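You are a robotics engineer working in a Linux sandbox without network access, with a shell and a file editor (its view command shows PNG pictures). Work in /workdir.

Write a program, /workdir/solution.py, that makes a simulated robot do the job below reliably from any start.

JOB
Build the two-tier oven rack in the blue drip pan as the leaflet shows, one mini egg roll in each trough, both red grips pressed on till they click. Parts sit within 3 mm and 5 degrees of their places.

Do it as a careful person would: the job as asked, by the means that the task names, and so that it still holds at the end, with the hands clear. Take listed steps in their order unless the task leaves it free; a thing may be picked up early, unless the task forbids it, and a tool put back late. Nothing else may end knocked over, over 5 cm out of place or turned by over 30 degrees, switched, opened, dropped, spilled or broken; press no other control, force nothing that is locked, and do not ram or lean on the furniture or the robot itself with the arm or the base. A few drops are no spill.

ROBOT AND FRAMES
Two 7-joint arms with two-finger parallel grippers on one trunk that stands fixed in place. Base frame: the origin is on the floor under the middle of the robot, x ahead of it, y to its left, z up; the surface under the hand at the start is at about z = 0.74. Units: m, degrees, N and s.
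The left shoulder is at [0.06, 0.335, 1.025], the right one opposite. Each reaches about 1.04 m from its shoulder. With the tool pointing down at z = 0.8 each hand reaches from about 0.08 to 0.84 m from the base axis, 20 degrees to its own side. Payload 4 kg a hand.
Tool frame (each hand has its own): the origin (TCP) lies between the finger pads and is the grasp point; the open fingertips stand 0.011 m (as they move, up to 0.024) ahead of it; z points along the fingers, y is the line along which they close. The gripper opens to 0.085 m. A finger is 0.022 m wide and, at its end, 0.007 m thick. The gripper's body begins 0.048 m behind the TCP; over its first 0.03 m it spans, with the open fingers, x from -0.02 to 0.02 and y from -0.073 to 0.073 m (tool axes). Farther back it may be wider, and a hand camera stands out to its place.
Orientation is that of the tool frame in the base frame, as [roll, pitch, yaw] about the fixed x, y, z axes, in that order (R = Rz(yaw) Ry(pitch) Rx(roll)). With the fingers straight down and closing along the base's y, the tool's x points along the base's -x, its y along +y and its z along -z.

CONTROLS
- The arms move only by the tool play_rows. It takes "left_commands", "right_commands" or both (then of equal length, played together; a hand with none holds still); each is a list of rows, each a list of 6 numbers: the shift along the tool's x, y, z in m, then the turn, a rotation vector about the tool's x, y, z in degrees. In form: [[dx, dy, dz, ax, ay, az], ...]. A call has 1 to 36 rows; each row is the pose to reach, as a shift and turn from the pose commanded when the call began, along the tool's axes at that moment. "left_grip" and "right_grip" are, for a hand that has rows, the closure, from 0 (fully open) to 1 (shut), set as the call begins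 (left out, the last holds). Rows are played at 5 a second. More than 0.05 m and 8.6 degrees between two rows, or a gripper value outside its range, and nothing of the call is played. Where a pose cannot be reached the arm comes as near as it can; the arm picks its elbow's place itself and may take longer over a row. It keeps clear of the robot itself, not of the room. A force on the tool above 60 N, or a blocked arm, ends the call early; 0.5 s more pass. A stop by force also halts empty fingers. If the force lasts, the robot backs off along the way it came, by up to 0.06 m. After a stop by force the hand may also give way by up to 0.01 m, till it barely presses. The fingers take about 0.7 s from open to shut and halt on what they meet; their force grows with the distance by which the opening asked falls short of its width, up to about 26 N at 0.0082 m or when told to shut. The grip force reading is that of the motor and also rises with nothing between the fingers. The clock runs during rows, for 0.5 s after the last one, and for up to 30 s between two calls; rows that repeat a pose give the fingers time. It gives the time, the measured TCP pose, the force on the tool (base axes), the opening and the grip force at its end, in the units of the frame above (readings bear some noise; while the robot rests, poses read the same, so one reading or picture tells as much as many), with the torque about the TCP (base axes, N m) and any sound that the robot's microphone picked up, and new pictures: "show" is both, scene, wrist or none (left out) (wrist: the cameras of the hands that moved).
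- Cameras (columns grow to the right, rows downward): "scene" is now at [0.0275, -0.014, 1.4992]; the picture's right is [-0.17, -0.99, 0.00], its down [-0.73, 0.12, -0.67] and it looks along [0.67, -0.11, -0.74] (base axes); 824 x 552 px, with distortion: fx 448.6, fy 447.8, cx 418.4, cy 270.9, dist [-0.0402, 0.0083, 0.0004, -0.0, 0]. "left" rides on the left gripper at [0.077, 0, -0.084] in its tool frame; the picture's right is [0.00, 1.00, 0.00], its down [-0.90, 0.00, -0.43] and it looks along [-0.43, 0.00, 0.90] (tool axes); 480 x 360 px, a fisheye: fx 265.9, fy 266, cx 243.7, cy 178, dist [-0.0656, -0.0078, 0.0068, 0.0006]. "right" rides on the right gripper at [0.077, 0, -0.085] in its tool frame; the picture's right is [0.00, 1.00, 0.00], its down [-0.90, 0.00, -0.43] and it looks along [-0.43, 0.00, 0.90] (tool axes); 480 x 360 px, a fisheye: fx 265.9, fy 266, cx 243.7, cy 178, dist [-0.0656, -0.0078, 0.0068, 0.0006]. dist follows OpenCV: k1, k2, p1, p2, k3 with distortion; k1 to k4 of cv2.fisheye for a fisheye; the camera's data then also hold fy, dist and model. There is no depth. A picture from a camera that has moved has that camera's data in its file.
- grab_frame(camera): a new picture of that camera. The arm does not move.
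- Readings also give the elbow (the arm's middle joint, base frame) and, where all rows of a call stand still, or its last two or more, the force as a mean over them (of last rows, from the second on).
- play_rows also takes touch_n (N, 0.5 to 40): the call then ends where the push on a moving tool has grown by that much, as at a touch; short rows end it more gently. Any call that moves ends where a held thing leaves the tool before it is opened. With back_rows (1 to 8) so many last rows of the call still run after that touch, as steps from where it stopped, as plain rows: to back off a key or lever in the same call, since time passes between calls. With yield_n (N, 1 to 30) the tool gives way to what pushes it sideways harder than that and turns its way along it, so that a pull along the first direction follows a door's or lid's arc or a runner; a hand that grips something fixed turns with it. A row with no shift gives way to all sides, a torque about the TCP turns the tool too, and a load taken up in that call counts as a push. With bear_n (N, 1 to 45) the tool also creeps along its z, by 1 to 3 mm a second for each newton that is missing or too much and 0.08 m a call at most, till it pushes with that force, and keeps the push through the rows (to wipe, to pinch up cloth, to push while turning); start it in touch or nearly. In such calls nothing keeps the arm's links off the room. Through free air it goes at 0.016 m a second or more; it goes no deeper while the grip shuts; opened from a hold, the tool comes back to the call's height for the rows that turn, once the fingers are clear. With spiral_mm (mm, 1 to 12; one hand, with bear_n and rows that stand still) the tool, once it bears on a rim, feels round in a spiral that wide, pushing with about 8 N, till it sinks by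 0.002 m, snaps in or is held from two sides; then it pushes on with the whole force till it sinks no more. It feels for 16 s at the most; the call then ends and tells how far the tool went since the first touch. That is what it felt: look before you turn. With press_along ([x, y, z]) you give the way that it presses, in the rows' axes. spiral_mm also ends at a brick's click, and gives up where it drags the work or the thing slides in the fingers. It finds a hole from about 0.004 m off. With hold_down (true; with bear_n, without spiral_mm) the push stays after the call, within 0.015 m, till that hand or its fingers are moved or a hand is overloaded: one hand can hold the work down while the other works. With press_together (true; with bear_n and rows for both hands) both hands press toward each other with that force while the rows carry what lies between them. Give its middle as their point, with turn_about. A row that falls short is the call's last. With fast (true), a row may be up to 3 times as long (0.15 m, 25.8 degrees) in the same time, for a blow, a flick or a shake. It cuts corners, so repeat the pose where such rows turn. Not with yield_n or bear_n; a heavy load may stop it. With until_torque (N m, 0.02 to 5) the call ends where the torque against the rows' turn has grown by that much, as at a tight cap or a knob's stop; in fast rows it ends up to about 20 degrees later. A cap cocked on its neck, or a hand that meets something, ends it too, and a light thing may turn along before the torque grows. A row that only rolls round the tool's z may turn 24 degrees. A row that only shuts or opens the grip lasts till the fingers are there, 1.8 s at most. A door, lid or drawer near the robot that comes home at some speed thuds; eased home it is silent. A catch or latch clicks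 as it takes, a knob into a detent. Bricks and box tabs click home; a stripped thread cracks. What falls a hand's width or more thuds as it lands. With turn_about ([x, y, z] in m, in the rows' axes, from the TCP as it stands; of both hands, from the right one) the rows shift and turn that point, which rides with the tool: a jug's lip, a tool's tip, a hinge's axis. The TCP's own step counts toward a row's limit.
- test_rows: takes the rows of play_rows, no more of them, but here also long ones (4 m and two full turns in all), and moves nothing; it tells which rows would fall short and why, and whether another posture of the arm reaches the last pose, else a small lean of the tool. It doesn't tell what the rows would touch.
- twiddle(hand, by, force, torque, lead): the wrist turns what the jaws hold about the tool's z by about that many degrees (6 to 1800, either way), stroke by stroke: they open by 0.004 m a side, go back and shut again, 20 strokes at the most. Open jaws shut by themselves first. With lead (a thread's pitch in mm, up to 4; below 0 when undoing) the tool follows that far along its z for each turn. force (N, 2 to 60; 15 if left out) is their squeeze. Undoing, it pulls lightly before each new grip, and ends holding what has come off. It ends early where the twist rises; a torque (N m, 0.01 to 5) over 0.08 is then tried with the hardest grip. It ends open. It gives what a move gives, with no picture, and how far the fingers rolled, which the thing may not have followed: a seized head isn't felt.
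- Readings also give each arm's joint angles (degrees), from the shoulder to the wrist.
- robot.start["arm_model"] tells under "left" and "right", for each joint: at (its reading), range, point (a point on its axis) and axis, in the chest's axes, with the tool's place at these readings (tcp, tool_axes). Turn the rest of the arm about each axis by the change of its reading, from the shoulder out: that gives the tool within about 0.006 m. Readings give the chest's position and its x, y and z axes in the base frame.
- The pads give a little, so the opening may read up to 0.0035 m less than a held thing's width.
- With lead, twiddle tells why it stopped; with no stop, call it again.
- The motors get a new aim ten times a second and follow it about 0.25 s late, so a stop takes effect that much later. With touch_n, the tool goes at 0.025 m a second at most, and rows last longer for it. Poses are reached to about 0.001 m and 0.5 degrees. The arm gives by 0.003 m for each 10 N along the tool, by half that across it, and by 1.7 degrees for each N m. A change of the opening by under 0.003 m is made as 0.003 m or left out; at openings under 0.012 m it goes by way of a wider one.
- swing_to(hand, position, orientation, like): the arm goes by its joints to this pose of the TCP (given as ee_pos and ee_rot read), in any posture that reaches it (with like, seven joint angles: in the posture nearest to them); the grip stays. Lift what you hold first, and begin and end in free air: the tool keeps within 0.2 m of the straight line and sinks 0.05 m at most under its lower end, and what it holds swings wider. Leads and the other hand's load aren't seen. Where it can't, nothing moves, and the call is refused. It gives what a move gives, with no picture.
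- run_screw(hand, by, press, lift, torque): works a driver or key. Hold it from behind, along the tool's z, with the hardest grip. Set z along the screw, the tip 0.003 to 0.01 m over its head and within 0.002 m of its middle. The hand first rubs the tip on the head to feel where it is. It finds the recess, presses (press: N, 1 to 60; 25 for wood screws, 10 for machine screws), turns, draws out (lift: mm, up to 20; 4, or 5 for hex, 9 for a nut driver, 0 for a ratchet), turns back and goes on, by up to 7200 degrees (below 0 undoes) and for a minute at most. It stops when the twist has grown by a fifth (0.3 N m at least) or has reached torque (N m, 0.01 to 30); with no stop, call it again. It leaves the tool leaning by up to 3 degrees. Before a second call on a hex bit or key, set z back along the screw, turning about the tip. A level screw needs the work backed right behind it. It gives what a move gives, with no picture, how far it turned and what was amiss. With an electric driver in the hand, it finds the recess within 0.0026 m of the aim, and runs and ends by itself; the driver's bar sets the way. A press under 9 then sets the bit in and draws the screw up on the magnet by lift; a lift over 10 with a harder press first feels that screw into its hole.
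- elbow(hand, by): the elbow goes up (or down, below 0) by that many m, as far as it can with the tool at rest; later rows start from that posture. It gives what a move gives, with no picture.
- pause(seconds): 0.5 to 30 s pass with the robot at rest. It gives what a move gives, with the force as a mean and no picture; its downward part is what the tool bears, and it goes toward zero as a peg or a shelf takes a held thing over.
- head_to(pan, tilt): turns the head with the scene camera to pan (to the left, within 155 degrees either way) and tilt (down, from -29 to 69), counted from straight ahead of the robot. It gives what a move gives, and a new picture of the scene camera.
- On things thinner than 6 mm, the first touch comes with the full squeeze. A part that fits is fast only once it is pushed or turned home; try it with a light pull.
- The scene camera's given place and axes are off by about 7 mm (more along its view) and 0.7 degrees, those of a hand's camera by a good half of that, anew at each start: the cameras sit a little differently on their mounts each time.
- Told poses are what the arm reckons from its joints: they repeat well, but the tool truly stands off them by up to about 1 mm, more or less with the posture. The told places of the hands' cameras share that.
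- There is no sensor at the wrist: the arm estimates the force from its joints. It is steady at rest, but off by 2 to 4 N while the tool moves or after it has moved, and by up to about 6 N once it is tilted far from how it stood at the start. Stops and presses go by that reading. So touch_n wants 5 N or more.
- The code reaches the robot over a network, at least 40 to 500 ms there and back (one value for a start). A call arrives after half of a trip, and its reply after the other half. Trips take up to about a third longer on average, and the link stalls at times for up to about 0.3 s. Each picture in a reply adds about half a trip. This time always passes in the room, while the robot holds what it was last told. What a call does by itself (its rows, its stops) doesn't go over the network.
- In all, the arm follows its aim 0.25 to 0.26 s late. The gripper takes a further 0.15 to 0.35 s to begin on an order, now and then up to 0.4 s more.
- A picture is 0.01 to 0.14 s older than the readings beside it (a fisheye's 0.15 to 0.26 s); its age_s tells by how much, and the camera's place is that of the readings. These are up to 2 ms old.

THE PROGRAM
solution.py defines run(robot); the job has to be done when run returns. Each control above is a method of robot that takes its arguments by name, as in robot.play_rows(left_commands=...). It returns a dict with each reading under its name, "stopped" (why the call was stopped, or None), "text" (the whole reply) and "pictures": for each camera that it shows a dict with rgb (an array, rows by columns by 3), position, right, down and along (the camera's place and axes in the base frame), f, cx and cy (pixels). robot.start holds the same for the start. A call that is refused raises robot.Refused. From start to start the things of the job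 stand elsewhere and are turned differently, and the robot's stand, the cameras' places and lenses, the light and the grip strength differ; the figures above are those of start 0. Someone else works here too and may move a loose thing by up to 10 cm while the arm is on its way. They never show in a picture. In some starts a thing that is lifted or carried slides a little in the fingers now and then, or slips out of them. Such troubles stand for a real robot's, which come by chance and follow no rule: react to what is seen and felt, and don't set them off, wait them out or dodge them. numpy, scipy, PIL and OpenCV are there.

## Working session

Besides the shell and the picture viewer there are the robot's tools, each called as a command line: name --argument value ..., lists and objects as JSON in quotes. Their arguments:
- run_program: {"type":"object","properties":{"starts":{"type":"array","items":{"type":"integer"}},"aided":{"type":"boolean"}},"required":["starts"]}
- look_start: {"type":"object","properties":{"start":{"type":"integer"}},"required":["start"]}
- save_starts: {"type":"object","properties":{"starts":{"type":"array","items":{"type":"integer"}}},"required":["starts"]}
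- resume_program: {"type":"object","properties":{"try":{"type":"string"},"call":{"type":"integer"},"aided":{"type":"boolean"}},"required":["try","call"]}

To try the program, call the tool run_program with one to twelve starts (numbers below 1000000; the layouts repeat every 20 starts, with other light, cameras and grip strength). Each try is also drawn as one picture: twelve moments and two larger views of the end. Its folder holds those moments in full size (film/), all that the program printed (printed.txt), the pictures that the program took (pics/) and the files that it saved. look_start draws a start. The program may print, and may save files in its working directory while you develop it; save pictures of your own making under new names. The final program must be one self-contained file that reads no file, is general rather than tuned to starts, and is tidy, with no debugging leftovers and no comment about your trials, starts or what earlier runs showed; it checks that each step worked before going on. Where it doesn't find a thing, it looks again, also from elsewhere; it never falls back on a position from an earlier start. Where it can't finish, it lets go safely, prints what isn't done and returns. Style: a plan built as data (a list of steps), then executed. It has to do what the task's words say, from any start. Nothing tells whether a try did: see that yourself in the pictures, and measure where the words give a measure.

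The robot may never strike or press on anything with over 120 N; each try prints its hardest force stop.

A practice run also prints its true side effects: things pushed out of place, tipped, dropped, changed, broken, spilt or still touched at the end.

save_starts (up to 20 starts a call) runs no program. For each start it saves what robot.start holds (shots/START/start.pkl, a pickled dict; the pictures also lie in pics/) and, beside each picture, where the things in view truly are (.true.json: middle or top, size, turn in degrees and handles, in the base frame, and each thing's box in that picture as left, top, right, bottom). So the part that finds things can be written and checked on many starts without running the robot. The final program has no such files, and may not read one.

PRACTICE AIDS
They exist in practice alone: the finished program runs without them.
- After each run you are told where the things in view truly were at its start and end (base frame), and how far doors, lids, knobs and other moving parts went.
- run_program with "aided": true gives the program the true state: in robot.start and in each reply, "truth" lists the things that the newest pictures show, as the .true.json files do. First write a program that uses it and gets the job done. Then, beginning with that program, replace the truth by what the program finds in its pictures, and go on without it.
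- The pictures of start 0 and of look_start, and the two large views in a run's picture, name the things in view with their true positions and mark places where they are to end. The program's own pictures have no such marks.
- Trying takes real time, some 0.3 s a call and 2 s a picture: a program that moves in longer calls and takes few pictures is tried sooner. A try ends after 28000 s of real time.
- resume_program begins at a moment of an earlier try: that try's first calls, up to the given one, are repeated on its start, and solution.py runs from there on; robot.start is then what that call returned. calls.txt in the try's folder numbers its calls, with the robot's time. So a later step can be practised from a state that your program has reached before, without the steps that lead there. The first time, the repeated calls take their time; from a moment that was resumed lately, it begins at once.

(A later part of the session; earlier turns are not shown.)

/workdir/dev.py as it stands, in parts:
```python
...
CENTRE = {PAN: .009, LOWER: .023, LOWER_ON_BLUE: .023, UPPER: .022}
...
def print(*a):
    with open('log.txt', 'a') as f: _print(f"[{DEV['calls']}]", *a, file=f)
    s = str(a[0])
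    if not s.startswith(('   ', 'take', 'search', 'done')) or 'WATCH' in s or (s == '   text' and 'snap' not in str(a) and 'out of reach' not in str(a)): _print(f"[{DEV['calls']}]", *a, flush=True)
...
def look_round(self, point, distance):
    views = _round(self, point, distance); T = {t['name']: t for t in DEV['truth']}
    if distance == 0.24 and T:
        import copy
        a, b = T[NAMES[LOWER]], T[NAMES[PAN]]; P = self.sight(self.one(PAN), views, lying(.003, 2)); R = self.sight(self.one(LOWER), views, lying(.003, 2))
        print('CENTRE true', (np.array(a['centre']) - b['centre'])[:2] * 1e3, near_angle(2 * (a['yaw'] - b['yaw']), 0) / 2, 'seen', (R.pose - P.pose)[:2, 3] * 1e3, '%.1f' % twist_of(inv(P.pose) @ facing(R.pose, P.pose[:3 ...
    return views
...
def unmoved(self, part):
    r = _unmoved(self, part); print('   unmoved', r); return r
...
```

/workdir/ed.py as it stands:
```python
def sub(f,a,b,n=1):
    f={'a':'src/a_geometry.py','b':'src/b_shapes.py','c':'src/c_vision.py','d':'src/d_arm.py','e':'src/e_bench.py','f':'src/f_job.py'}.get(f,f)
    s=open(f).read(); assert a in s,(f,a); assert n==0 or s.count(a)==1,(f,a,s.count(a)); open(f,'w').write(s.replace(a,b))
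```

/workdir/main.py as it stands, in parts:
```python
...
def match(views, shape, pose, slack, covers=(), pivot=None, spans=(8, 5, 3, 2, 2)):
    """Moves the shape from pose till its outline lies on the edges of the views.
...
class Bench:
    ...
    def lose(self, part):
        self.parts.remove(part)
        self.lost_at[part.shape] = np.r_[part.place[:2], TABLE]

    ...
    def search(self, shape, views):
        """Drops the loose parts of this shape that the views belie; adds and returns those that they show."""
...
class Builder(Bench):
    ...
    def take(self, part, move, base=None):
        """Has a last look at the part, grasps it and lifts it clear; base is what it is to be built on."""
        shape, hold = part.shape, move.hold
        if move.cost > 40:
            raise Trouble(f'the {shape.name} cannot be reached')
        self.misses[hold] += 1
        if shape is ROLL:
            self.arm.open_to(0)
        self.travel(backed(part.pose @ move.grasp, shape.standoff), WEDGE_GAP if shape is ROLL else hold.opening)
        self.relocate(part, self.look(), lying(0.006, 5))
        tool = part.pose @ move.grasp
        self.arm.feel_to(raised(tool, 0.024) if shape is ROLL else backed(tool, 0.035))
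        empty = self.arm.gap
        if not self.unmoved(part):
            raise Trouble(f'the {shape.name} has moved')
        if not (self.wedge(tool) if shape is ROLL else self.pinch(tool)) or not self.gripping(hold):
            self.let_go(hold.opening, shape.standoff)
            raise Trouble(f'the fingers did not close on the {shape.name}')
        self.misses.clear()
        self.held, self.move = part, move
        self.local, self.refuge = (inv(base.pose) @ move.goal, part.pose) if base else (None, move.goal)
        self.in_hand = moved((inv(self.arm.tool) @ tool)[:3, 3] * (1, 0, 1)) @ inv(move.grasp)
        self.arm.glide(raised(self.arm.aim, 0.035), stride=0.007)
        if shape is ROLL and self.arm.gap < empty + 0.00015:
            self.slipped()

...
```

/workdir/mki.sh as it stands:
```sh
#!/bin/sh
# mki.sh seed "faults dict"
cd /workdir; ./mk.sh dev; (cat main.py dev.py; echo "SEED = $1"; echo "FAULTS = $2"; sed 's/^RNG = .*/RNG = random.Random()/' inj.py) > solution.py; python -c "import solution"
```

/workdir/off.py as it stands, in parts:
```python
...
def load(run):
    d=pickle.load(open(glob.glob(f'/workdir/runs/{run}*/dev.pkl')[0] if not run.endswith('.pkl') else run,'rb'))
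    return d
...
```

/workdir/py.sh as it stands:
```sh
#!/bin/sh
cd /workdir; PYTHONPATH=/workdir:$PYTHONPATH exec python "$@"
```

run_program --starts '[49,50,51,52,53,54,55,56,57,58]' --aided true

```text
start 49: the program ran to its end; ended at 965 s after 395 calls; force stops 0; side effects: none; picture: runs/048_start49/film.png
truly, at the start (base frame, m): blue drip pan middle [0.622, -0.18, 0.749], turned -88.0 degrees; black lower rack middle [0.5, -0.506, 0.763], turned -84.0 degrees; silver upper rack middle [0.667, -0.509, 0.762], turned -89.0 degrees; rack leg middle [0.495, -0.141, 0.783], turned -95.0 degrees; rack leg middle [0.491, -0.181, 0.783], turned -95.0 degrees; rack leg middle [0.487, -0.221, 0.783], turned -95.0 degrees; rack leg middle [0.483, -0.26, 0.783], turned -95.0 degrees; mini egg roll middle [0.481, 0.175, 0.757], turned 9.0 degrees; mini egg roll middle [0.489, 0.123, 0.757], turned 9.0 degrees; mini egg roll middle [0.497, 0.072, 0.757], turned 9.0 degrees; mini egg roll middle [0.505, 0.021, 0.757], turned 9.0 degrees; mini egg roll middle [0.6, 0.193, 0.757], turned 9.0 degrees; mini egg roll middle [0.608, 0.142, 0.757], turned 9.0 degrees; mini egg roll middle [0.616, 0.09, 0.757], turned 9.0 degrees; mini egg roll middle [0.624, 0.039, 0.757], turned 9.0 degrees; red grip middle [0.412, -0.154, 0.748], turned -34.0 degrees
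truly, at the end (base frame, m): blue drip pan middle [0.622, -0.18, 0.749], turned -88.0 degrees; black lower rack middle [0.623, -0.181, 0.767], turned -88.0 degrees; silver upper rack middle [0.623, -0.182, 0.838], turned -88.0 degrees; rack leg middle [0.569, -0.283, 0.793], turned -93.0 degrees; rack leg middle [0.561, -0.083, 0.793], turned -93.0 degrees; rack leg middle [0.677, -0.079, 0.793], turned -94.0 degrees; rack leg middle [0.685, -0.279, 0.793], turned -94.0 degrees; mini egg roll middle [0.626, -0.247, 0.769], turned 2.0 degrees; mini egg roll middle [0.624, -0.203, 0.769], turned 2.0 degrees; mini egg roll middle [0.622, -0.159, 0.769], turned 2.0 degrees; mini egg roll middle [0.619, -0.116, 0.769], turned 2.0 degrees; mini egg roll middle [0.624, -0.204, 0.841], turned 2.0 degrees; mini egg roll middle [0.622, -0.16, 0.841], turned 2.0 degrees; mini egg roll middle [0.626, -0.248, 0.841], turned 2.0 degrees; mini egg roll middle [0.62, -0.116, 0.841], turned 2.0 degrees; red grip middle [0.619, -0.082, 0.858], turned -88.0 degrees
[49]    text ['stopped in row 6 (right hand): the held thing left the tool; the commanded pose is now the measured one']
[49] lower rack into the pan: stopped in row 6 (right hand): the held thing left the tool; the commanded pose is now the measured one
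[50] SLID lower rack (-0.8 -0.8 34.2|0.6 t0) in tool [ -0.8   -0.67 -34.2 ]
[50] lower rack into the pan: the lower rack has slipped out of the hand
[71]    WATCH black lower rack [0.516, -0.457, 0.763] -85.0 0
[71] lower rack into the pan: the lower rack has moved
[75] lower rack into the pan: the lower rack is not where it was
[114] CENTRE true [0. 0.] 0.0 seen [-0.91  0.57] 0.0 1.00 0.92
[129] CENTRE true [ 1. -1.] 0.0 seen [ 0.29 -0.11] -0.1 1.00 0.92
[257] CENTRE true [ 0. -1.] 0.0 seen [ 0.13 -0.65] -0.2 0.99 0.91
[394] VERDICT ok lower rack 1.4/1.4/0 egg roll 1.9/2.7/0 leg 0.6/1.9/0 upper rack 1.0/2.2/0 red grip 0.5/2.0/0
[394] cpu 81 views 128

start 50: the program ran to its end; ended at 771 s after 350 calls; force stops 0; side effects: none; picture: runs/048_start50/film.png
truly, at the start (base frame, m): blue drip pan middle [0.588, -0.281, 0.749], turned -98.0 degrees; black lower rack middle [0.424, -0.541, 0.763], turned 85.0 degrees; silver upper rack middle [0.689, -0.563, 0.762], turned -180.0 degrees; rack leg middle [0.425, -0.209, 0.783], turned -83.0 degrees; rack leg middle [0.429, -0.249, 0.783], turned -83.0 degrees; rack leg middle [0.434, -0.289, 0.783], turned -83.0 degrees; rack leg middle [0.438, -0.329, 0.783], turned -83.0 degrees; mini egg roll middle [0.449, 0.148, 0.757], turned -12.0 degrees; mini egg roll middle [0.438, 0.097, 0.757], turned -12.0 degrees; mini egg roll middle [0.426, 0.046, 0.757], turned -12.0 degrees; mini egg roll middle [0.415, -0.005, 0.757], turned -12.0 degrees; mini egg roll middle [0.566, 0.122, 0.757], turned -12.0 degrees; mini egg roll middle [0.555, 0.071, 0.757], turned -12.0 degrees; mini egg roll middle [0.544, 0.02, 0.757], turned -12.0 degrees; mini egg roll middle [0.533, -0.03, 0.757], turned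 -12.0 degrees; red grip middle [0.375, -0.391, 0.748], turned 88.0 degrees
truly, at the end (base frame, m): blue drip pan middle [0.588, -0.281, 0.749], turned -98.0 degrees; black lower rack middle [0.588, -0.281, 0.767], turned 83.0 degrees; silver upper rack middle [0.588, -0.282, 0.838], turned -98.0 degrees; rack leg middle [0.518, -0.373, 0.793], turned -81.0 degrees; rack leg middle [0.544, -0.174, 0.793], turned -81.0 degrees; rack leg middle [0.633, -0.388, 0.793], turned -81.0 degrees; rack leg middle [0.659, -0.19, 0.793], turned -81.0 degrees; mini egg roll middle [0.579, -0.347, 0.841], turned -8.0 degrees; mini egg roll middle [0.58, -0.346, 0.769], turned -7.0 degrees; mini egg roll middle [0.592, -0.259, 0.769], turned -7.0 degrees; mini egg roll middle [0.597, -0.215, 0.769], turned -7.0 degrees; mini egg roll middle [0.585, -0.304, 0.841], turned -8.0 degrees; mini egg roll middle [0.59, -0.26, 0.841], turned -8.0 degrees; mini egg roll middle [0.596, -0.217, 0.841], turned -8.0 degrees; mini egg roll middle [0.586, -0.302, 0.769], turned -7.0 degrees; red grip middle [0.601, -0.182, 0.858], turned 83.0 degrees
[64] CENTRE true [2. 0.] 0.0 seen [1.55 0.59] -0.1 1.00 0.93
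[79] CENTRE true [1. 0.] 0.0 seen [0.22 0.38] -0.0 0.99 0.93
[208] CENTRE true [0. 0.] 1.0 seen [-0.13  0.07] 0.1 0.99 0.93
[349] VERDICT ok lower rack 0.0/0.0/1 egg roll 1.3/1.8/1 leg 1.7/1.7/0 upper rack 1.0/1.0/0 red grip 1.3/0.9/1
[349] cpu 38 views 105

start 51: the program ran to its end; ended at 859 s after 390 calls; force stops 0; side effects: none; picture: runs/048_start51/film.png
truly, at the start (base frame, m): blue drip pan middle [0.619, -0.092, 0.749], turned -98.0 degrees; black lower rack middle [0.485, -0.353, 0.763], turned 87.0 degrees; silver upper rack middle [0.658, -0.352, 0.762], turned 87.0 degrees; rack leg middle [0.46, -0.071, 0.783], turned -82.0 degrees; rack leg middle [0.466, -0.111, 0.783], turned -82.0 degrees; rack leg middle [0.472, -0.15, 0.783], turned -82.0 degrees; rack leg middle [0.478, -0.19, 0.783], turned -82.0 degrees; mini egg roll middle [0.509, 0.295, 0.757], turned -3.0 degrees; mini egg roll middle [0.507, 0.243, 0.757], turned -3.0 degrees; mini egg roll middle [0.505, 0.191, 0.757], turned -3.0 degrees; mini egg roll middle [0.502, 0.139, 0.757], turned -3.0 degrees; mini egg roll middle [0.629, 0.289, 0.757], turned -3.0 degrees; mini egg roll middle [0.627, 0.237, 0.757], turned -3.0 degrees; mini egg roll middle [0.624, 0.185, 0.757], turned -3.0 degrees; mini egg roll middle [0.622, 0.133, 0.757], turned -3.0 degrees; red grip middle [0.37, -0.302, 0.748], turned 39.0 degrees
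truly, at the end (base frame, m): blue drip pan middle [0.619, -0.092, 0.749], turned -98.0 degrees; black lower rack middle [0.62, -0.091, 0.767], turned 82.0 degrees; silver upper rack middle [0.62, -0.092, 0.838], turned 82.0 degrees; rack leg middle [0.548, -0.182, 0.793], turned -80.0 degrees; rack leg middle [0.577, 0.016, 0.793], turned -80.0 degrees; rack leg middle [0.692, -0.001, 0.793], turned -100.0 degrees; rack leg middle [0.663, -0.199, 0.793], turned -80.0 degrees; mini egg roll middle [0.61, -0.157, 0.841], turned 172.0 degrees; mini egg roll middle [0.617, -0.113, 0.769], turned -8.0 degrees; mini egg roll middle [0.624, -0.069, 0.769], turned -8.0 degrees; mini egg roll middle [0.63, -0.026, 0.769], turned -8.0 degrees; mini egg roll middle [0.618, -0.113, 0.841], turned -8.0 degrees; mini egg roll middle [0.624, -0.07, 0.841], turned -8.0 degrees; mini egg roll middle [0.631, -0.026, 0.841], turned -8.0 degrees; mini egg roll middle [0.61, -0.156, 0.769], turned 172.0 degrees; red grip middle [0.635, 0.007, 0.858], turned -98.0 degrees
[63] CENTRE true [1. 0.] 0.0 seen [0.83 0.23] 0.0 1.00 0.94
[193] CENTRE true [1. 1.] -1.0 seen [0.62 0.19] -0.5 1.00 0.93
[209] CENTRE true [1. 0.] 0.0 seen [0.82 0.02] -0.1 0.99 0.92
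[321]    WATCH mini egg roll [0.534, 0.212, 0.758] -87.0 49
[323] egg roll into the upper trough at 66 mm: the egg roll is not where it was
[389] VERDICT ok lower rack 1.4/1.4/0 egg roll 1.9/2.9/0 leg 1.2/1.8/0 upper rack 1.0/1.0/0 red grip 1.1/2.1/0
[389] cpu 55 views 118

start 52: the program ran to its end; ended at 1000 s after 412 calls; force stops 0; side effects: none; picture: runs/048_start52/film.png
truly, at the start (base frame, m): blue drip pan middle [0.622, -0.124, 0.749], turned -85.0 degrees; black lower rack middle [0.464, -0.421, 0.763], turned 99.0 degrees; silver upper rack middle [0.634, -0.373, 0.762], turned -88.0 degrees; rack leg middle [0.488, -0.086, 0.783], turned -98.0 degrees; rack leg middle [0.483, -0.125, 0.783], turned -98.0 degrees; rack leg middle [0.478, -0.165, 0.783], turned -98.0 degrees; rack leg middle [0.472, -0.204, 0.783], turned -98.0 degrees; mini egg roll middle [0.515, 0.253, 0.757], turned 10.0 degrees; mini egg roll middle [0.524, 0.201, 0.757], turned 10.0 degrees; mini egg roll middle [0.533, 0.15, 0.757], turned 10.0 degrees; mini egg roll middle [0.542, 0.099, 0.757], turned 10.0 degrees; mini egg roll middle [0.633, 0.273, 0.757], turned 10.0 degrees; mini egg roll middle [0.642, 0.222, 0.757], turned 10.0 degrees; mini egg roll middle [0.651, 0.17, 0.757], turned 10.0 degrees; mini egg roll middle [0.66, 0.119, 0.757], turned 10.0 degrees; red grip middle [0.416, 0.007, 0.748], turned -161.0 degrees
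truly, at the end (base frame, m): blue drip pan middle [0.623, -0.124, 0.749], turned -85.0 degrees; black lower rack middle [0.623, -0.124, 0.767], turned 95.0 degrees; silver upper rack middle [0.623, -0.125, 0.838], turned -85.0 degrees; rack leg middle [0.574, -0.229, 0.793], turned -93.0 degrees; rack leg middle [0.557, -0.029, 0.793], turned -93.0 degrees; rack leg middle [0.672, -0.019, 0.793], turned -103.0 degrees; rack leg middle [0.689, -0.219, 0.793], turned -93.0 degrees; mini egg roll middle [0.628, -0.189, 0.769], turned -175.0 degrees; mini egg roll middle [0.625, -0.146, 0.769], turned 5.0 degrees; mini egg roll middle [0.621, -0.102, 0.769], turned 5.0 degrees; mini egg roll middle [0.617, -0.058, 0.769], turned 5.0 degrees; mini egg roll middle [0.627, -0.147, 0.841], turned 5.0 degrees; mini egg roll middle [0.621, -0.103, 0.841], turned 5.0 degrees; mini egg roll middle [0.628, -0.191, 0.841], turned 5.0 degrees; mini egg roll middle [0.618, -0.059, 0.841], turned 5.0 degrees; red grip middle [0.632, -0.224, 0.858], turned -86.0 degrees
[66] CENTRE true [2. 0.] 0.0 seen [1.58 0.08] 0.2 1.00 0.94
[82] CENTRE true [1. 0.] 0.0 seen [0.14 0.55] 0.0 0.99 0.93
[217] CENTRE true [0. 0.] 0.0 seen [0.67 0.43] -0.1 0.99 0.91
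[233] CENTRE true [-1. -1.] 0.0 seen [-0.42 -0.92] -0.2 0.99 0.90
[249] CENTRE true [0. 0.] 0.0 seen [0.4  0.08] -0.1 0.99 0.92
[345] egg roll into the upper trough at -66 mm: the egg roll sits 2.6 mm off its place, or askew
[411] VERDICT ok lower rack 0.0/0.0/0 egg roll 2.1/2.3/0 leg 0.7/0.7/0 upper rack 1.0/1.0/0 red grip 0.7/0.5/1
[411] cpu 41 views 120

start 53: the program ran to its end; ended at 929 s after 387 calls; force stops 0; side effects: none; picture: runs/048_start53/film.png
truly, at the start (base frame, m): blue drip pan middle [0.555, -0.107, 0.749], turned -87.0 degrees; black lower rack middle [0.449, -0.435, 0.763], turned -82.0 degrees; silver upper rack middle [0.659, -0.392, 0.762], turned -114.0 degrees; rack leg middle [0.415, -0.051, 0.783], turned -89.0 degrees; rack leg middle [0.415, -0.091, 0.783], turned -89.0 degrees; rack leg middle [0.416, -0.131, 0.783], turned -89.0 degrees; rack leg middle [0.417, -0.171, 0.783], turned -89.0 degrees; mini egg roll middle [0.45, 0.283, 0.757], turned -15.0 degrees; mini egg roll middle [0.437, 0.233, 0.757], turned -15.0 degrees; mini egg roll middle [0.423, 0.183, 0.757], turned -15.0 degrees; mini egg roll middle [0.41, 0.133, 0.757], turned -15.0 degrees; mini egg roll middle [0.566, 0.252, 0.757], turned -15.0 degrees; mini egg roll middle [0.553, 0.202, 0.757], turned -15.0 degrees; mini egg roll middle [0.539, 0.152, 0.757], turned -15.0 degrees; mini egg roll middle [0.526, 0.102, 0.757], turned -15.0 degrees; red grip middle [0.43, -0.255, 0.748], turned -67.0 degrees
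truly, at the end (base frame, m): blue drip pan middle [0.555, -0.107, 0.749], turned -87.0 degrees; black lower rack middle [0.555, -0.107, 0.767], turned -87.0 degrees; silver upper rack middle [0.555, -0.107, 0.838], turned -87.0 degrees; rack leg middle [0.502, -0.209, 0.793], turned -86.0 degrees; rack leg middle [0.493, -0.01, 0.793], turned -86.0 degrees; rack leg middle [0.608, -0.004, 0.793], turned -87.0 degrees; rack leg middle [0.618, -0.203, 0.793], turned -86.0 degrees; mini egg roll middle [0.555, -0.086, 0.841], turned 3.0 degrees; mini egg roll middle [0.559, -0.173, 0.769], turned -177.0 degrees; mini egg roll middle [0.554, -0.085, 0.769], turned 3.0 degrees; mini egg roll middle [0.552, -0.041, 0.769], turned 3.0 degrees; mini egg roll middle [0.558, -0.129, 0.841], turned 3.0 degrees; mini egg roll middle [0.559, -0.173, 0.841], turned -177.0 degrees; mini egg roll middle [0.552, -0.042, 0.841], turned 3.0 degrees; mini egg roll middle [0.558, -0.129, 0.769], turned 3.0 degrees; red grip middle [0.56, -0.207, 0.858], turned -87.0 degrees
[63] CENTRE true [1. 0.] 0.0 seen [1.2  0.93] 0.1 1.00 0.94
[78] CENTRE true [0. 0.] 0.0 seen [-0.06  1.14] 0.2 0.99 0.94
[94] CENTRE true [1. 0.] 0.0 seen [0.57 0.85] 0.2 1.00 0.94
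[228] CENTRE true [0. 0.] 0.0 seen [0.32 0.69] 0.0 1.00 0.94
[386] VERDICT ok lower rack 0.0/0.0/0 egg roll 1.8/1.8/0 leg 1.2/1.2/0 upper rack 0.0/0.0/0 red grip 0.3/0.3/0
[386] cpu 46 views 113

start 54: the program ran to its end; ended at 914 s after 424 calls; force stops 0; side effects: none; picture: runs/048_start54/film.png
truly, at the start (base frame, m): blue drip pan middle [0.588, -0.141, 0.749], turned -90.0 degrees; black lower rack middle [0.408, -0.418, 0.763], turned 94.0 degrees; silver upper rack middle [0.598, -0.424, 0.762], turned -85.0 degrees; rack leg middle [0.449, -0.145, 0.783], turned -100.0 degrees; rack leg middle [0.442, -0.184, 0.783], turned -100.0 degrees; rack leg middle [0.436, -0.223, 0.783], turned -100.0 degrees; rack leg middle [0.429, -0.263, 0.783], turned -100.0 degrees; mini egg roll middle [0.468, 0.252, 0.757], turned -1.0 degrees; mini egg roll middle [0.466, 0.2, 0.757], turned -1.0 degrees; mini egg roll middle [0.465, 0.148, 0.757], turned -1.0 degrees; mini egg roll middle [0.464, 0.096, 0.757], turned -1.0 degrees; mini egg roll middle [0.588, 0.249, 0.757], turned -1.0 degrees; mini egg roll middle [0.586, 0.197, 0.757], turned -1.0 degrees; mini egg roll middle [0.585, 0.145, 0.757], turned -1.0 degrees; mini egg roll middle [0.584, 0.093, 0.757], turned -1.0 degrees; red grip middle [0.349, -0.065, 0.748], turned 83.0 degrees
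truly, at the end (base frame, m): blue drip pan middle [0.588, -0.141, 0.749], turned -90.0 degrees; black lower rack middle [0.588, -0.14, 0.767], turned 90.0 degrees; silver upper rack middle [0.588, -0.141, 0.838], turned -90.0 degrees; rack leg middle [0.53, -0.24, 0.793], turned -100.0 degrees; rack leg middle [0.531, -0.04, 0.793], turned -101.0 degrees; rack leg middle [0.647, -0.041, 0.793], turned -100.0 degrees; rack leg middle [0.646, -0.241, 0.793], turned -99.0 degrees; mini egg roll middle [0.587, -0.207, 0.841], turned 180.0 degrees; mini egg roll middle [0.588, -0.162, 0.769], turned 0.0 degrees; mini egg roll middle [0.588, -0.118, 0.769], turned 0.0 degrees; mini egg roll middle [0.588, -0.074, 0.769], turned 0.0 degrees; mini egg roll middle [0.589, -0.163, 0.841], turned 0.0 degrees; mini egg roll middle [0.588, -0.119, 0.841], turned 0.0 degrees; mini egg roll middle [0.588, -0.075, 0.841], turned 0.0 degrees; mini egg roll middle [0.588, -0.206, 0.769], turned 0.0 degrees; red grip middle [0.588, -0.241, 0.858], turned -91.0 degrees
[64] CENTRE true [0. 1.] 0.0 seen [0.26 0.56] 0.0 1.00 0.94
[194] CENTRE true [0. 1.] 0.0 seen [0.04 0.26] -0.1 1.00 0.94
[202]    text ['stopped in row 6 (right hand): the held thing left the tool; the commanded pose is now the measured one']
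[202] upper rack on to the legs: stopped in row 6 (right hand): the held thing left the tool; the commanded pose is now the measured one
[203] SLID upper rack (1.4 36.5 116.2|-2.1 t0) in tool [  36.11    4.27 -116.25]
[203] check the lower tier: the upper rack has slipped out of the hand
[232] CENTRE true [0. 1.] 0.0 seen [-0.17  0.48] -0.1 1.00 0.95
[387] egg roll into the upper trough at -22 mm: the egg roll sits 2.2 mm off its place, or askew
[423] VERDICT ok lower rack 1.0/1.0/0 egg roll 1.0/1.0/0 leg 1.4/1.4/0 upper rack 1.0/0.0/0 red grip 0.0/0.0/1
[423] cpu 63 views 127

start 55: the program ran to its end; ended at 930 s after 435 calls; force stops 0; side effects: none; picture: runs/048_start55/film.png
truly, at the start (base frame, m): blue drip pan middle [0.557, -0.148, 0.749], turned -91.0 degrees; black lower rack middle [0.413, -0.496, 0.763], turned 105.0 degrees; silver upper rack middle [0.595, -0.435, 0.762], turned -90.0 degrees; rack leg middle [0.416, -0.183, 0.783], turned -83.0 degrees; rack leg middle [0.421, -0.223, 0.783], turned -83.0 degrees; rack leg middle [0.426, -0.263, 0.783], turned -83.0 degrees; rack leg middle [0.431, -0.302, 0.783], turned -83.0 degrees; mini egg roll middle [0.441, 0.195, 0.757], turned 13.0 degrees; mini egg roll middle [0.452, 0.144, 0.757], turned 13.0 degrees; mini egg roll middle [0.464, 0.093, 0.757], turned 13.0 degrees; mini egg roll middle [0.476, 0.042, 0.757], turned 13.0 degrees; mini egg roll middle [0.558, 0.221, 0.757], turned 13.0 degrees; mini egg roll middle [0.569, 0.171, 0.757], turned 13.0 degrees; mini egg roll middle [0.581, 0.12, 0.757], turned 13.0 degrees; mini egg roll middle [0.593, 0.069, 0.757], turned 13.0 degrees; red grip middle [0.356, -0.089, 0.748], turned -12.0 degrees
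truly, at the end (base frame, m): blue drip pan middle [0.557, -0.148, 0.749], turned -91.0 degrees; black lower rack middle [0.558, -0.148, 0.767], turned 89.0 degrees; silver upper rack middle [0.558, -0.148, 0.838], turned -91.0 degrees; rack leg middle [0.497, -0.246, 0.793], turned -84.0 degrees; rack leg middle [0.502, -0.046, 0.793], turned -85.0 degrees; rack leg middle [0.618, -0.049, 0.793], turned -84.0 degrees; rack leg middle [0.613, -0.249, 0.793], turned -84.0 degrees; mini egg roll middle [0.557, -0.171, 0.841], turned 179.0 degrees; mini egg roll middle [0.556, -0.169, 0.769], turned -1.0 degrees; mini egg roll middle [0.558, -0.125, 0.769], turned -1.0 degrees; mini egg roll middle [0.559, -0.081, 0.769], turned -1.0 degrees; mini egg roll middle [0.558, -0.127, 0.841], turned -1.0 degrees; mini egg roll middle [0.556, -0.215, 0.841], turned -1.0 degrees; mini egg roll middle [0.559, -0.083, 0.841], turned -1.0 degrees; mini egg roll middle [0.557, -0.213, 0.769], turned 179.0 degrees; red grip middle [0.555, -0.248, 0.858], turned -92.0 degrees
[64] CENTRE true [2. 1.] -1.0 seen [1.16 0.77] -0.1 1.00 0.94
[79] CENTRE true [0. 0.] -1.0 seen [-0.87  0.41] -0.4 1.00 0.94
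[95] CENTRE true [0. 0.] -1.0 seen [-0.54 -0.15] -0.2 1.00 0.93
[145]    WATCH mini egg roll [0.435, 0.136, 0.758] 89.0 98
[145] egg roll into the lower trough at 66 mm: the egg roll has moved
[233] CENTRE true [-1.  0.] 0.0 seen [-0.82 -0.88] -0.0 1.00 0.94
[249] CENTRE true [1. 0.] 0.0 seen [0.15 0.18] 0.0 1.00 0.94
[397] egg roll into the upper trough at 22 mm: the egg roll is not where it was
[425] SLID egg roll (-0.8 -0.4 3.0|0.2 t95) in tool [-0.5   0.02 -3.09]
[434] VERDICT ok lower rack 1.0/1.0/0 egg roll 1.9/1.5/0 leg 1.6/1.6/0 upper rack 0.0/1.0/0 red grip 1.3/0.3/1
[434] cpu 52 views 130

start 56: the program ran to its end; ended at 898 s after 425 calls; force stops 0; side effects: none; picture: runs/048_start56/film.png
truly, at the start (base frame, m): blue drip pan middle [0.501, -0.231, 0.749], turned -94.0 degrees; black lower rack middle [0.353, -0.519, 0.763], turned -88.0 degrees; silver upper rack middle [0.594, -0.537, 0.762], turned -2.0 degrees; rack leg middle [0.38, -0.15, 0.783], turned -90.0 degrees; rack leg middle [0.38, -0.19, 0.783], turned -90.0 degrees; rack leg middle [0.38, -0.23, 0.783], turned -90.0 degrees; rack leg middle [0.38, -0.27, 0.783], turned -90.0 degrees; mini egg roll middle [0.384, 0.163, 0.757], turned -12.0 degrees; mini egg roll middle [0.373, 0.113, 0.757], turned -12.0 degrees; mini egg roll middle [0.361, 0.062, 0.757], turned -12.0 degrees; mini egg roll middle [0.35, 0.011, 0.757], turned -12.0 degrees; mini egg roll middle [0.501, 0.138, 0.757], turned -12.0 degrees; mini egg roll middle [0.49, 0.087, 0.757], turned -12.0 degrees; mini egg roll middle [0.478, 0.036, 0.757], turned -12.0 degrees; mini egg roll middle [0.467, -0.015, 0.757], turned -12.0 degrees; red grip middle [0.307, -0.252, 0.748], turned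 4.0 degrees
truly, at the end (base frame, m): blue drip pan middle [0.501, -0.231, 0.749], turned -94.0 degrees; black lower rack middle [0.501, -0.231, 0.767], turned -94.0 degrees; silver upper rack middle [0.501, -0.232, 0.838], turned 86.0 degrees; rack leg middle [0.436, -0.327, 0.793], turned -95.0 degrees; rack leg middle [0.451, -0.127, 0.793], turned -95.0 degrees; rack leg middle [0.567, -0.136, 0.793], turned -94.0 degrees; rack leg middle [0.552, -0.335, 0.793], turned -94.0 degrees; mini egg roll middle [0.497, -0.297, 0.841], turned -4.0 degrees; mini egg roll middle [0.497, -0.298, 0.769], turned -4.0 degrees; mini egg roll middle [0.502, -0.21, 0.769], turned -4.0 degrees; mini egg roll middle [0.506, -0.166, 0.769], turned -4.0 degrees; mini egg roll middle [0.5, -0.253, 0.841], turned -4.0 degrees; mini egg roll middle [0.502, -0.209, 0.841], turned -4.0 degrees; mini egg roll middle [0.508, -0.166, 0.841], turned -4.0 degrees; mini egg roll middle [0.5, -0.254, 0.769], turned -4.0 degrees; red grip middle [0.509, -0.132, 0.858], turned 86.0 degrees
[64] CENTRE true [2. 0.] 0.0 seen [1.56 0.91] 0.0 1.00 0.94
[79] CENTRE true [1. 0.] 0.0 seen [0.94 0.4 ] 0.2 1.00 0.95
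[95] CENTRE true [2. 0.] 0.0 seen [1.76 0.34] 0.1 0.99 0.95
[111] CENTRE true [ 1. -1.] 0.0 seen [ 0.98 -0.69] 0.1 1.00 0.95
[240] CENTRE true [ 1. -1.] -1.0 seen [ 0.91 -1.37] 0.0 0.99 0.94
[256] CENTRE true [0. 0.] 0.0 seen [ 0.27 -0.13] 0.2 0.99 0.93
[424] VERDICT ok lower rack 0.0/0.0/0 egg roll 2.4/2.5/0 leg 1.4/1.4/0 upper rack 1.0/1.0/0 red grip 1.1/1.3/0
[424] cpu 53 views 126

start 57: the program ran to its end; ended at 963 s after 384 calls; force stops 0; side effects: none; picture: runs/048_start57/film.png
truly, at the start (base frame, m): blue drip pan middle [0.518, -0.182, 0.749], turned -77.0 degrees; black lower rack middle [0.349, -0.464, 0.763], turned 96.0 degrees; silver upper rack middle [0.641, -0.488, 0.762], turned 167.0 degrees; rack leg middle [0.374, -0.106, 0.783], turned -86.0 degrees; rack leg middle [0.376, -0.146, 0.783], turned -86.0 degrees; rack leg middle [0.379, -0.186, 0.783], turned -86.0 degrees; rack leg middle [0.381, -0.226, 0.783], turned -86.0 degrees; mini egg roll middle [0.433, 0.178, 0.757], turned -5.0 degrees; mini egg roll middle [0.429, 0.126, 0.757], turned -5.0 degrees; mini egg roll middle [0.424, 0.074, 0.757], turned -5.0 degrees; mini egg roll middle [0.419, 0.022, 0.757], turned -5.0 degrees; mini egg roll middle [0.553, 0.167, 0.757], turned -5.0 degrees; mini egg roll middle [0.548, 0.115, 0.757], turned -5.0 degrees; mini egg roll middle [0.543, 0.063, 0.757], turned -5.0 degrees; mini egg roll middle [0.539, 0.012, 0.757], turned -5.0 degrees; red grip middle [0.287, 0.097, 0.748], turned -147.0 degrees
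truly, at the end (base frame, m): blue drip pan middle [0.518, -0.182, 0.749], turned -77.0 degrees; black lower rack middle [0.518, -0.182, 0.767], turned 102.0 degrees; silver upper rack middle [0.518, -0.183, 0.838], turned 102.0 degrees; rack leg middle [0.483, -0.292, 0.793], turned -84.0 degrees; rack leg middle [0.44, -0.097, 0.793], turned -84.0 degrees; rack leg middle [0.553, -0.072, 0.793], turned -82.0 degrees; rack leg middle [0.596, -0.267, 0.793], turned -84.0 degrees; mini egg roll middle [0.532, -0.247, 0.841], turned 12.0 degrees; mini egg roll middle [0.521, -0.203, 0.769], turned 12.0 degrees; mini egg roll middle [0.513, -0.16, 0.769], turned 12.0 degrees; mini egg roll middle [0.504, -0.117, 0.769], turned 12.0 degrees; mini egg roll middle [0.523, -0.204, 0.841], turned 12.0 degrees; mini egg roll middle [0.514, -0.16, 0.841], turned 12.0 degrees; mini egg roll middle [0.504, -0.118, 0.841], turned 12.0 degrees; mini egg roll middle [0.532, -0.246, 0.769], turned 12.0 degrees; red grip middle [0.54, -0.28, 0.858], turned -78.0 degrees
[64] CENTRE true [0. 1.] 0.0 seen [0.79 1.13] 0.1 1.00 0.94
[80] CENTRE true [0. 0.] 0.0 seen [0.43 0.26] -0.2 1.00 0.93
[210] CENTRE true [-1.  1.] 0.0 seen [-0.13  1.33] -0.2 1.00 0.93
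[225] CENTRE true [0. 0.] -1.0 seen [ 0.35 -0.04] -0.3 1.00 0.92
[383] VERDICT ok lower rack 0.0/0.0/1 egg roll 1.7/2.0/1 leg 0.9/1.2/0 upper rack 1.0/1.0/1 red grip 1.5/0.7/1
[383] cpu 41 views 113

start 58: the program ran to its end; ended at 1100 s after 453 calls; force stops 0; side effects: none; picture: runs/048_start58/film.png
truly, at the start (base frame, m): blue drip pan middle [0.547, -0.271, 0.749], turned 100.0 degrees; black lower rack middle [0.394, -0.53, 0.763], turned 21.0 degrees; silver upper rack middle [0.669, -0.52, 0.762], turned -1.0 degrees; rack leg middle [0.388, -0.176, 0.783], turned -83.0 degrees; rack leg middle [0.393, -0.216, 0.783], turned -83.0 degrees; rack leg middle [0.398, -0.255, 0.783], turned -83.0 degrees; rack leg middle [0.403, -0.295, 0.783], turned -83.0 degrees; mini egg roll middle [0.381, 0.18, 0.757], turned -12.0 degrees; mini egg roll middle [0.37, 0.129, 0.757], turned -12.0 degrees; mini egg roll middle [0.359, 0.078, 0.757], turned -12.0 degrees; mini egg roll middle [0.348, 0.028, 0.757], turned -12.0 degrees; mini egg roll middle [0.498, 0.155, 0.757], turned -12.0 degrees; mini egg roll middle [0.487, 0.104, 0.757], turned -12.0 degrees; mini egg roll middle [0.476, 0.053, 0.757], turned -12.0 degrees; mini egg roll middle [0.465, 0.002, 0.757], turned -12.0 degrees; red grip middle [0.33, -0.092, 0.748], turned -146.0 degrees
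truly, at the end (base frame, m): blue drip pan middle [0.547, -0.271, 0.749], turned 100.0 degrees; black lower rack middle [0.548, -0.27, 0.767], turned 100.0 degrees; silver upper rack middle [0.549, -0.271, 0.838], turned -80.0 degrees; rack leg middle [0.509, -0.379, 0.793], turned -83.0 degrees; rack leg middle [0.474, -0.182, 0.793], turned -82.0 degrees; rack leg middle [0.588, -0.162, 0.793], turned -83.0 degrees; rack leg middle [0.623, -0.359, 0.793], turned -83.0 degrees; mini egg roll middle [0.56, -0.336, 0.841], turned 10.0 degrees; mini egg roll middle [0.56, -0.335, 0.769], turned 10.0 degrees; mini egg roll middle [0.544, -0.248, 0.769], turned 10.0 degrees; mini egg roll middle [0.537, -0.205, 0.769], turned 10.0 degrees; mini egg roll middle [0.552, -0.293, 0.841], turned 10.0 degrees; mini egg roll middle [0.545, -0.25, 0.841], turned 10.0 degrees; mini egg roll middle [0.537, -0.207, 0.841], turned 10.0 degrees; mini egg roll middle [0.552, -0.292, 0.769], turned 10.0 degrees; red grip middle [0.566, -0.369, 0.858], turned -80.0 degrees
[64] CENTRE true [ 1. -1.] 0.0 seen [ 0.79 -1.41] 0.1 1.00 0.92
[80] CENTRE true [1. 1.] 0.0 seen [0.44 0.74] 0.2 1.00 0.93
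[210] CENTRE true [0. 2.] 1.0 seen [-0.55  1.63] 0.4 1.00 0.92
[225] CENTRE true [-1.  0.] 1.0 seen [-1.05 -0.85] 0.4 1.00 0.90
[241] CENTRE true [1. 1.] 0.0 seen [0.8  0.26] -0.0 1.00 0.91
[246]    WATCH silver upper rack [0.598, -0.521, 0.762] -1.0 0
[246] upper rack on to the legs: the upper rack has moved
[258] CENTRE true [1. 1.] 0.0 seen [0.61 0.34] 0.0 1.00 0.92
[264] upper rack on to the legs: the upper rack is not where it was
[293] CENTRE true [1. 1.] 0.0 seen [0.89 0.13] -0.0 1.00 0.92
[383] SLID red grip (0.5 0.4 3.6|-89.9 t0) in tool [ 0.55 -0.3  -3.6 ]
[452] VERDICT ok lower rack 1.4/1.4/0 egg roll 1.1/1.9/0 leg 0.9/1.8/0 upper rack 1.4/2.0/0 red grip 0.6/1.7/0
[452] cpu 69 views 143
```

View /workdir/runs/048_start49/film.png

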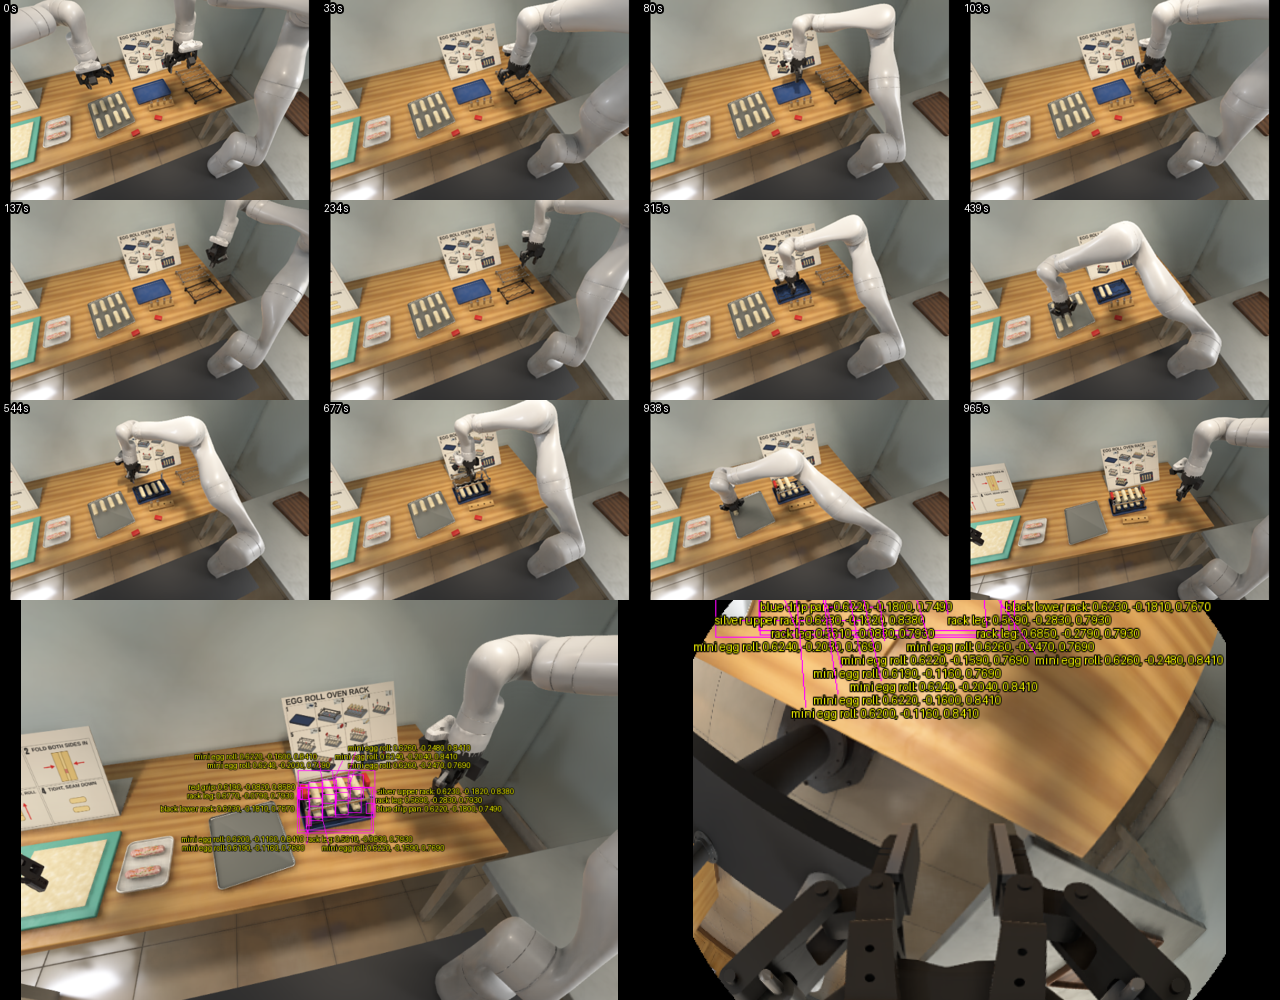

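```bash
cd /workdir; cat > tmp/slips.py <<'E'
from off import *
import re
for r in sorted(glob.glob('runs/0[2-9]*')):
    try: L=open(r+'/log.txt').read().split('\n'); d=pickle.load(open(r+'/dev.pkl','rb'))
    except Exception: continue
    log={n:(o,k,x) for n,o,k,x in d['log']}; took=None
    for l in L:
        m=re.match(r'\[(\d+)\]',l)
        if ' took gap' in l: took=int(m[1])
        if l.startswith('[') and ' take ' in l: what=l.split(' take ')[1].split(' cost')[0]
        if 'text' in l and 'held thing left' in l:
            n=int(m[1]); x=log[n][2]; ref=took if took and n-took<8 else n-1
            y=log[ref][2]; print(r[5:],what,'call +%d'%(n-ref),'after %.1f s'%(x['clock']-y['clock']),'moved',np.round((np.array(x['right_ee_pos'])-y['right_ee_pos'])*1e3), re.search(r'row \d+',l)[0])
E
./py.sh tmp/slips.py
```

```text
021_start0 egg roll call +1 after 2.2 s moved [ 0. -0.  0.] row 1
021_start0 egg roll call +1 after 2.2 s moved [ 0. -0.  0.] row 1
027_start2 lower rack call +1 after 1.7 s moved [25. 43. 80.] row 5
030_start11 upper rack call +1 after 1.8 s moved [-3. 43. 81.] row 6
036_start16 lower rack call +1 after 1.3 s moved [-0.  0. 24.] row 5
036_start16 upper rack call +1 after 2.0 s moved [  1.   2. 145.] row 5
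036_start8 red grip call +1 after 5.9 s moved [  94. -399.   12.] row 25
036_start8 red grip call +1 after 3.7 s moved [ 4. 14.  0.] row 15
037_start8 red grip call +1 after 6.1 s moved [  93. -400.    1.] row 26
037_start8 red grip call +1 after 4.5 s moved [-38. -32.  -0.] row 18
038_start21 red grip call +1 after 5.6 s moved [  67. -247.   15.] row 23
038_start23 red grip call +1 after 3.0 s moved [  19. -220.    0.] row 13
038_start24 upper rack call +1 after 2.9 s moved [-14. 237.  81.] row 11
038_start24 upper rack call +1 after 1.9 s moved [-7. 76. 59.] row 6
038_start25 red grip call +1 after 1.8 s moved [-0.  0. 35.] row 7
039_start24 red grip call +1 after 2.6 s moved [ -37. -110.    1.] row 11
039_start25 red grip call +2 after 5.5 s moved [  27. -219.   -9.] row 2
040_start28 red grip call +2 after 7.4 s moved [   9. -202.  -11.] row 2
043_start42 lower rack call +1 after 1.5 s moved [ 6. 10. 78.] row 4
048_start49 lower rack call +1 after 1.8 s moved [ 1.  1. 34.] row 6
048_start54 upper rack call +1 after 1.7 s moved [-1. 39. 81.] row 6
```

```bash
cd /workdir; ./py.sh - <<'E'
from ed import sub
sub('f', '''        if not self.unmoved(part):
''', '''        if not self.unmoved(part):
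            self.lose(part)
''')
sub('dev.py', "print('CENTRE true'", "print('   CENTRE true'")
E
./mki.sh 1 "{('red grip',1):(.8,.97), ('red grip',3):(.8,.97)}"
```

```text
(no output)
```

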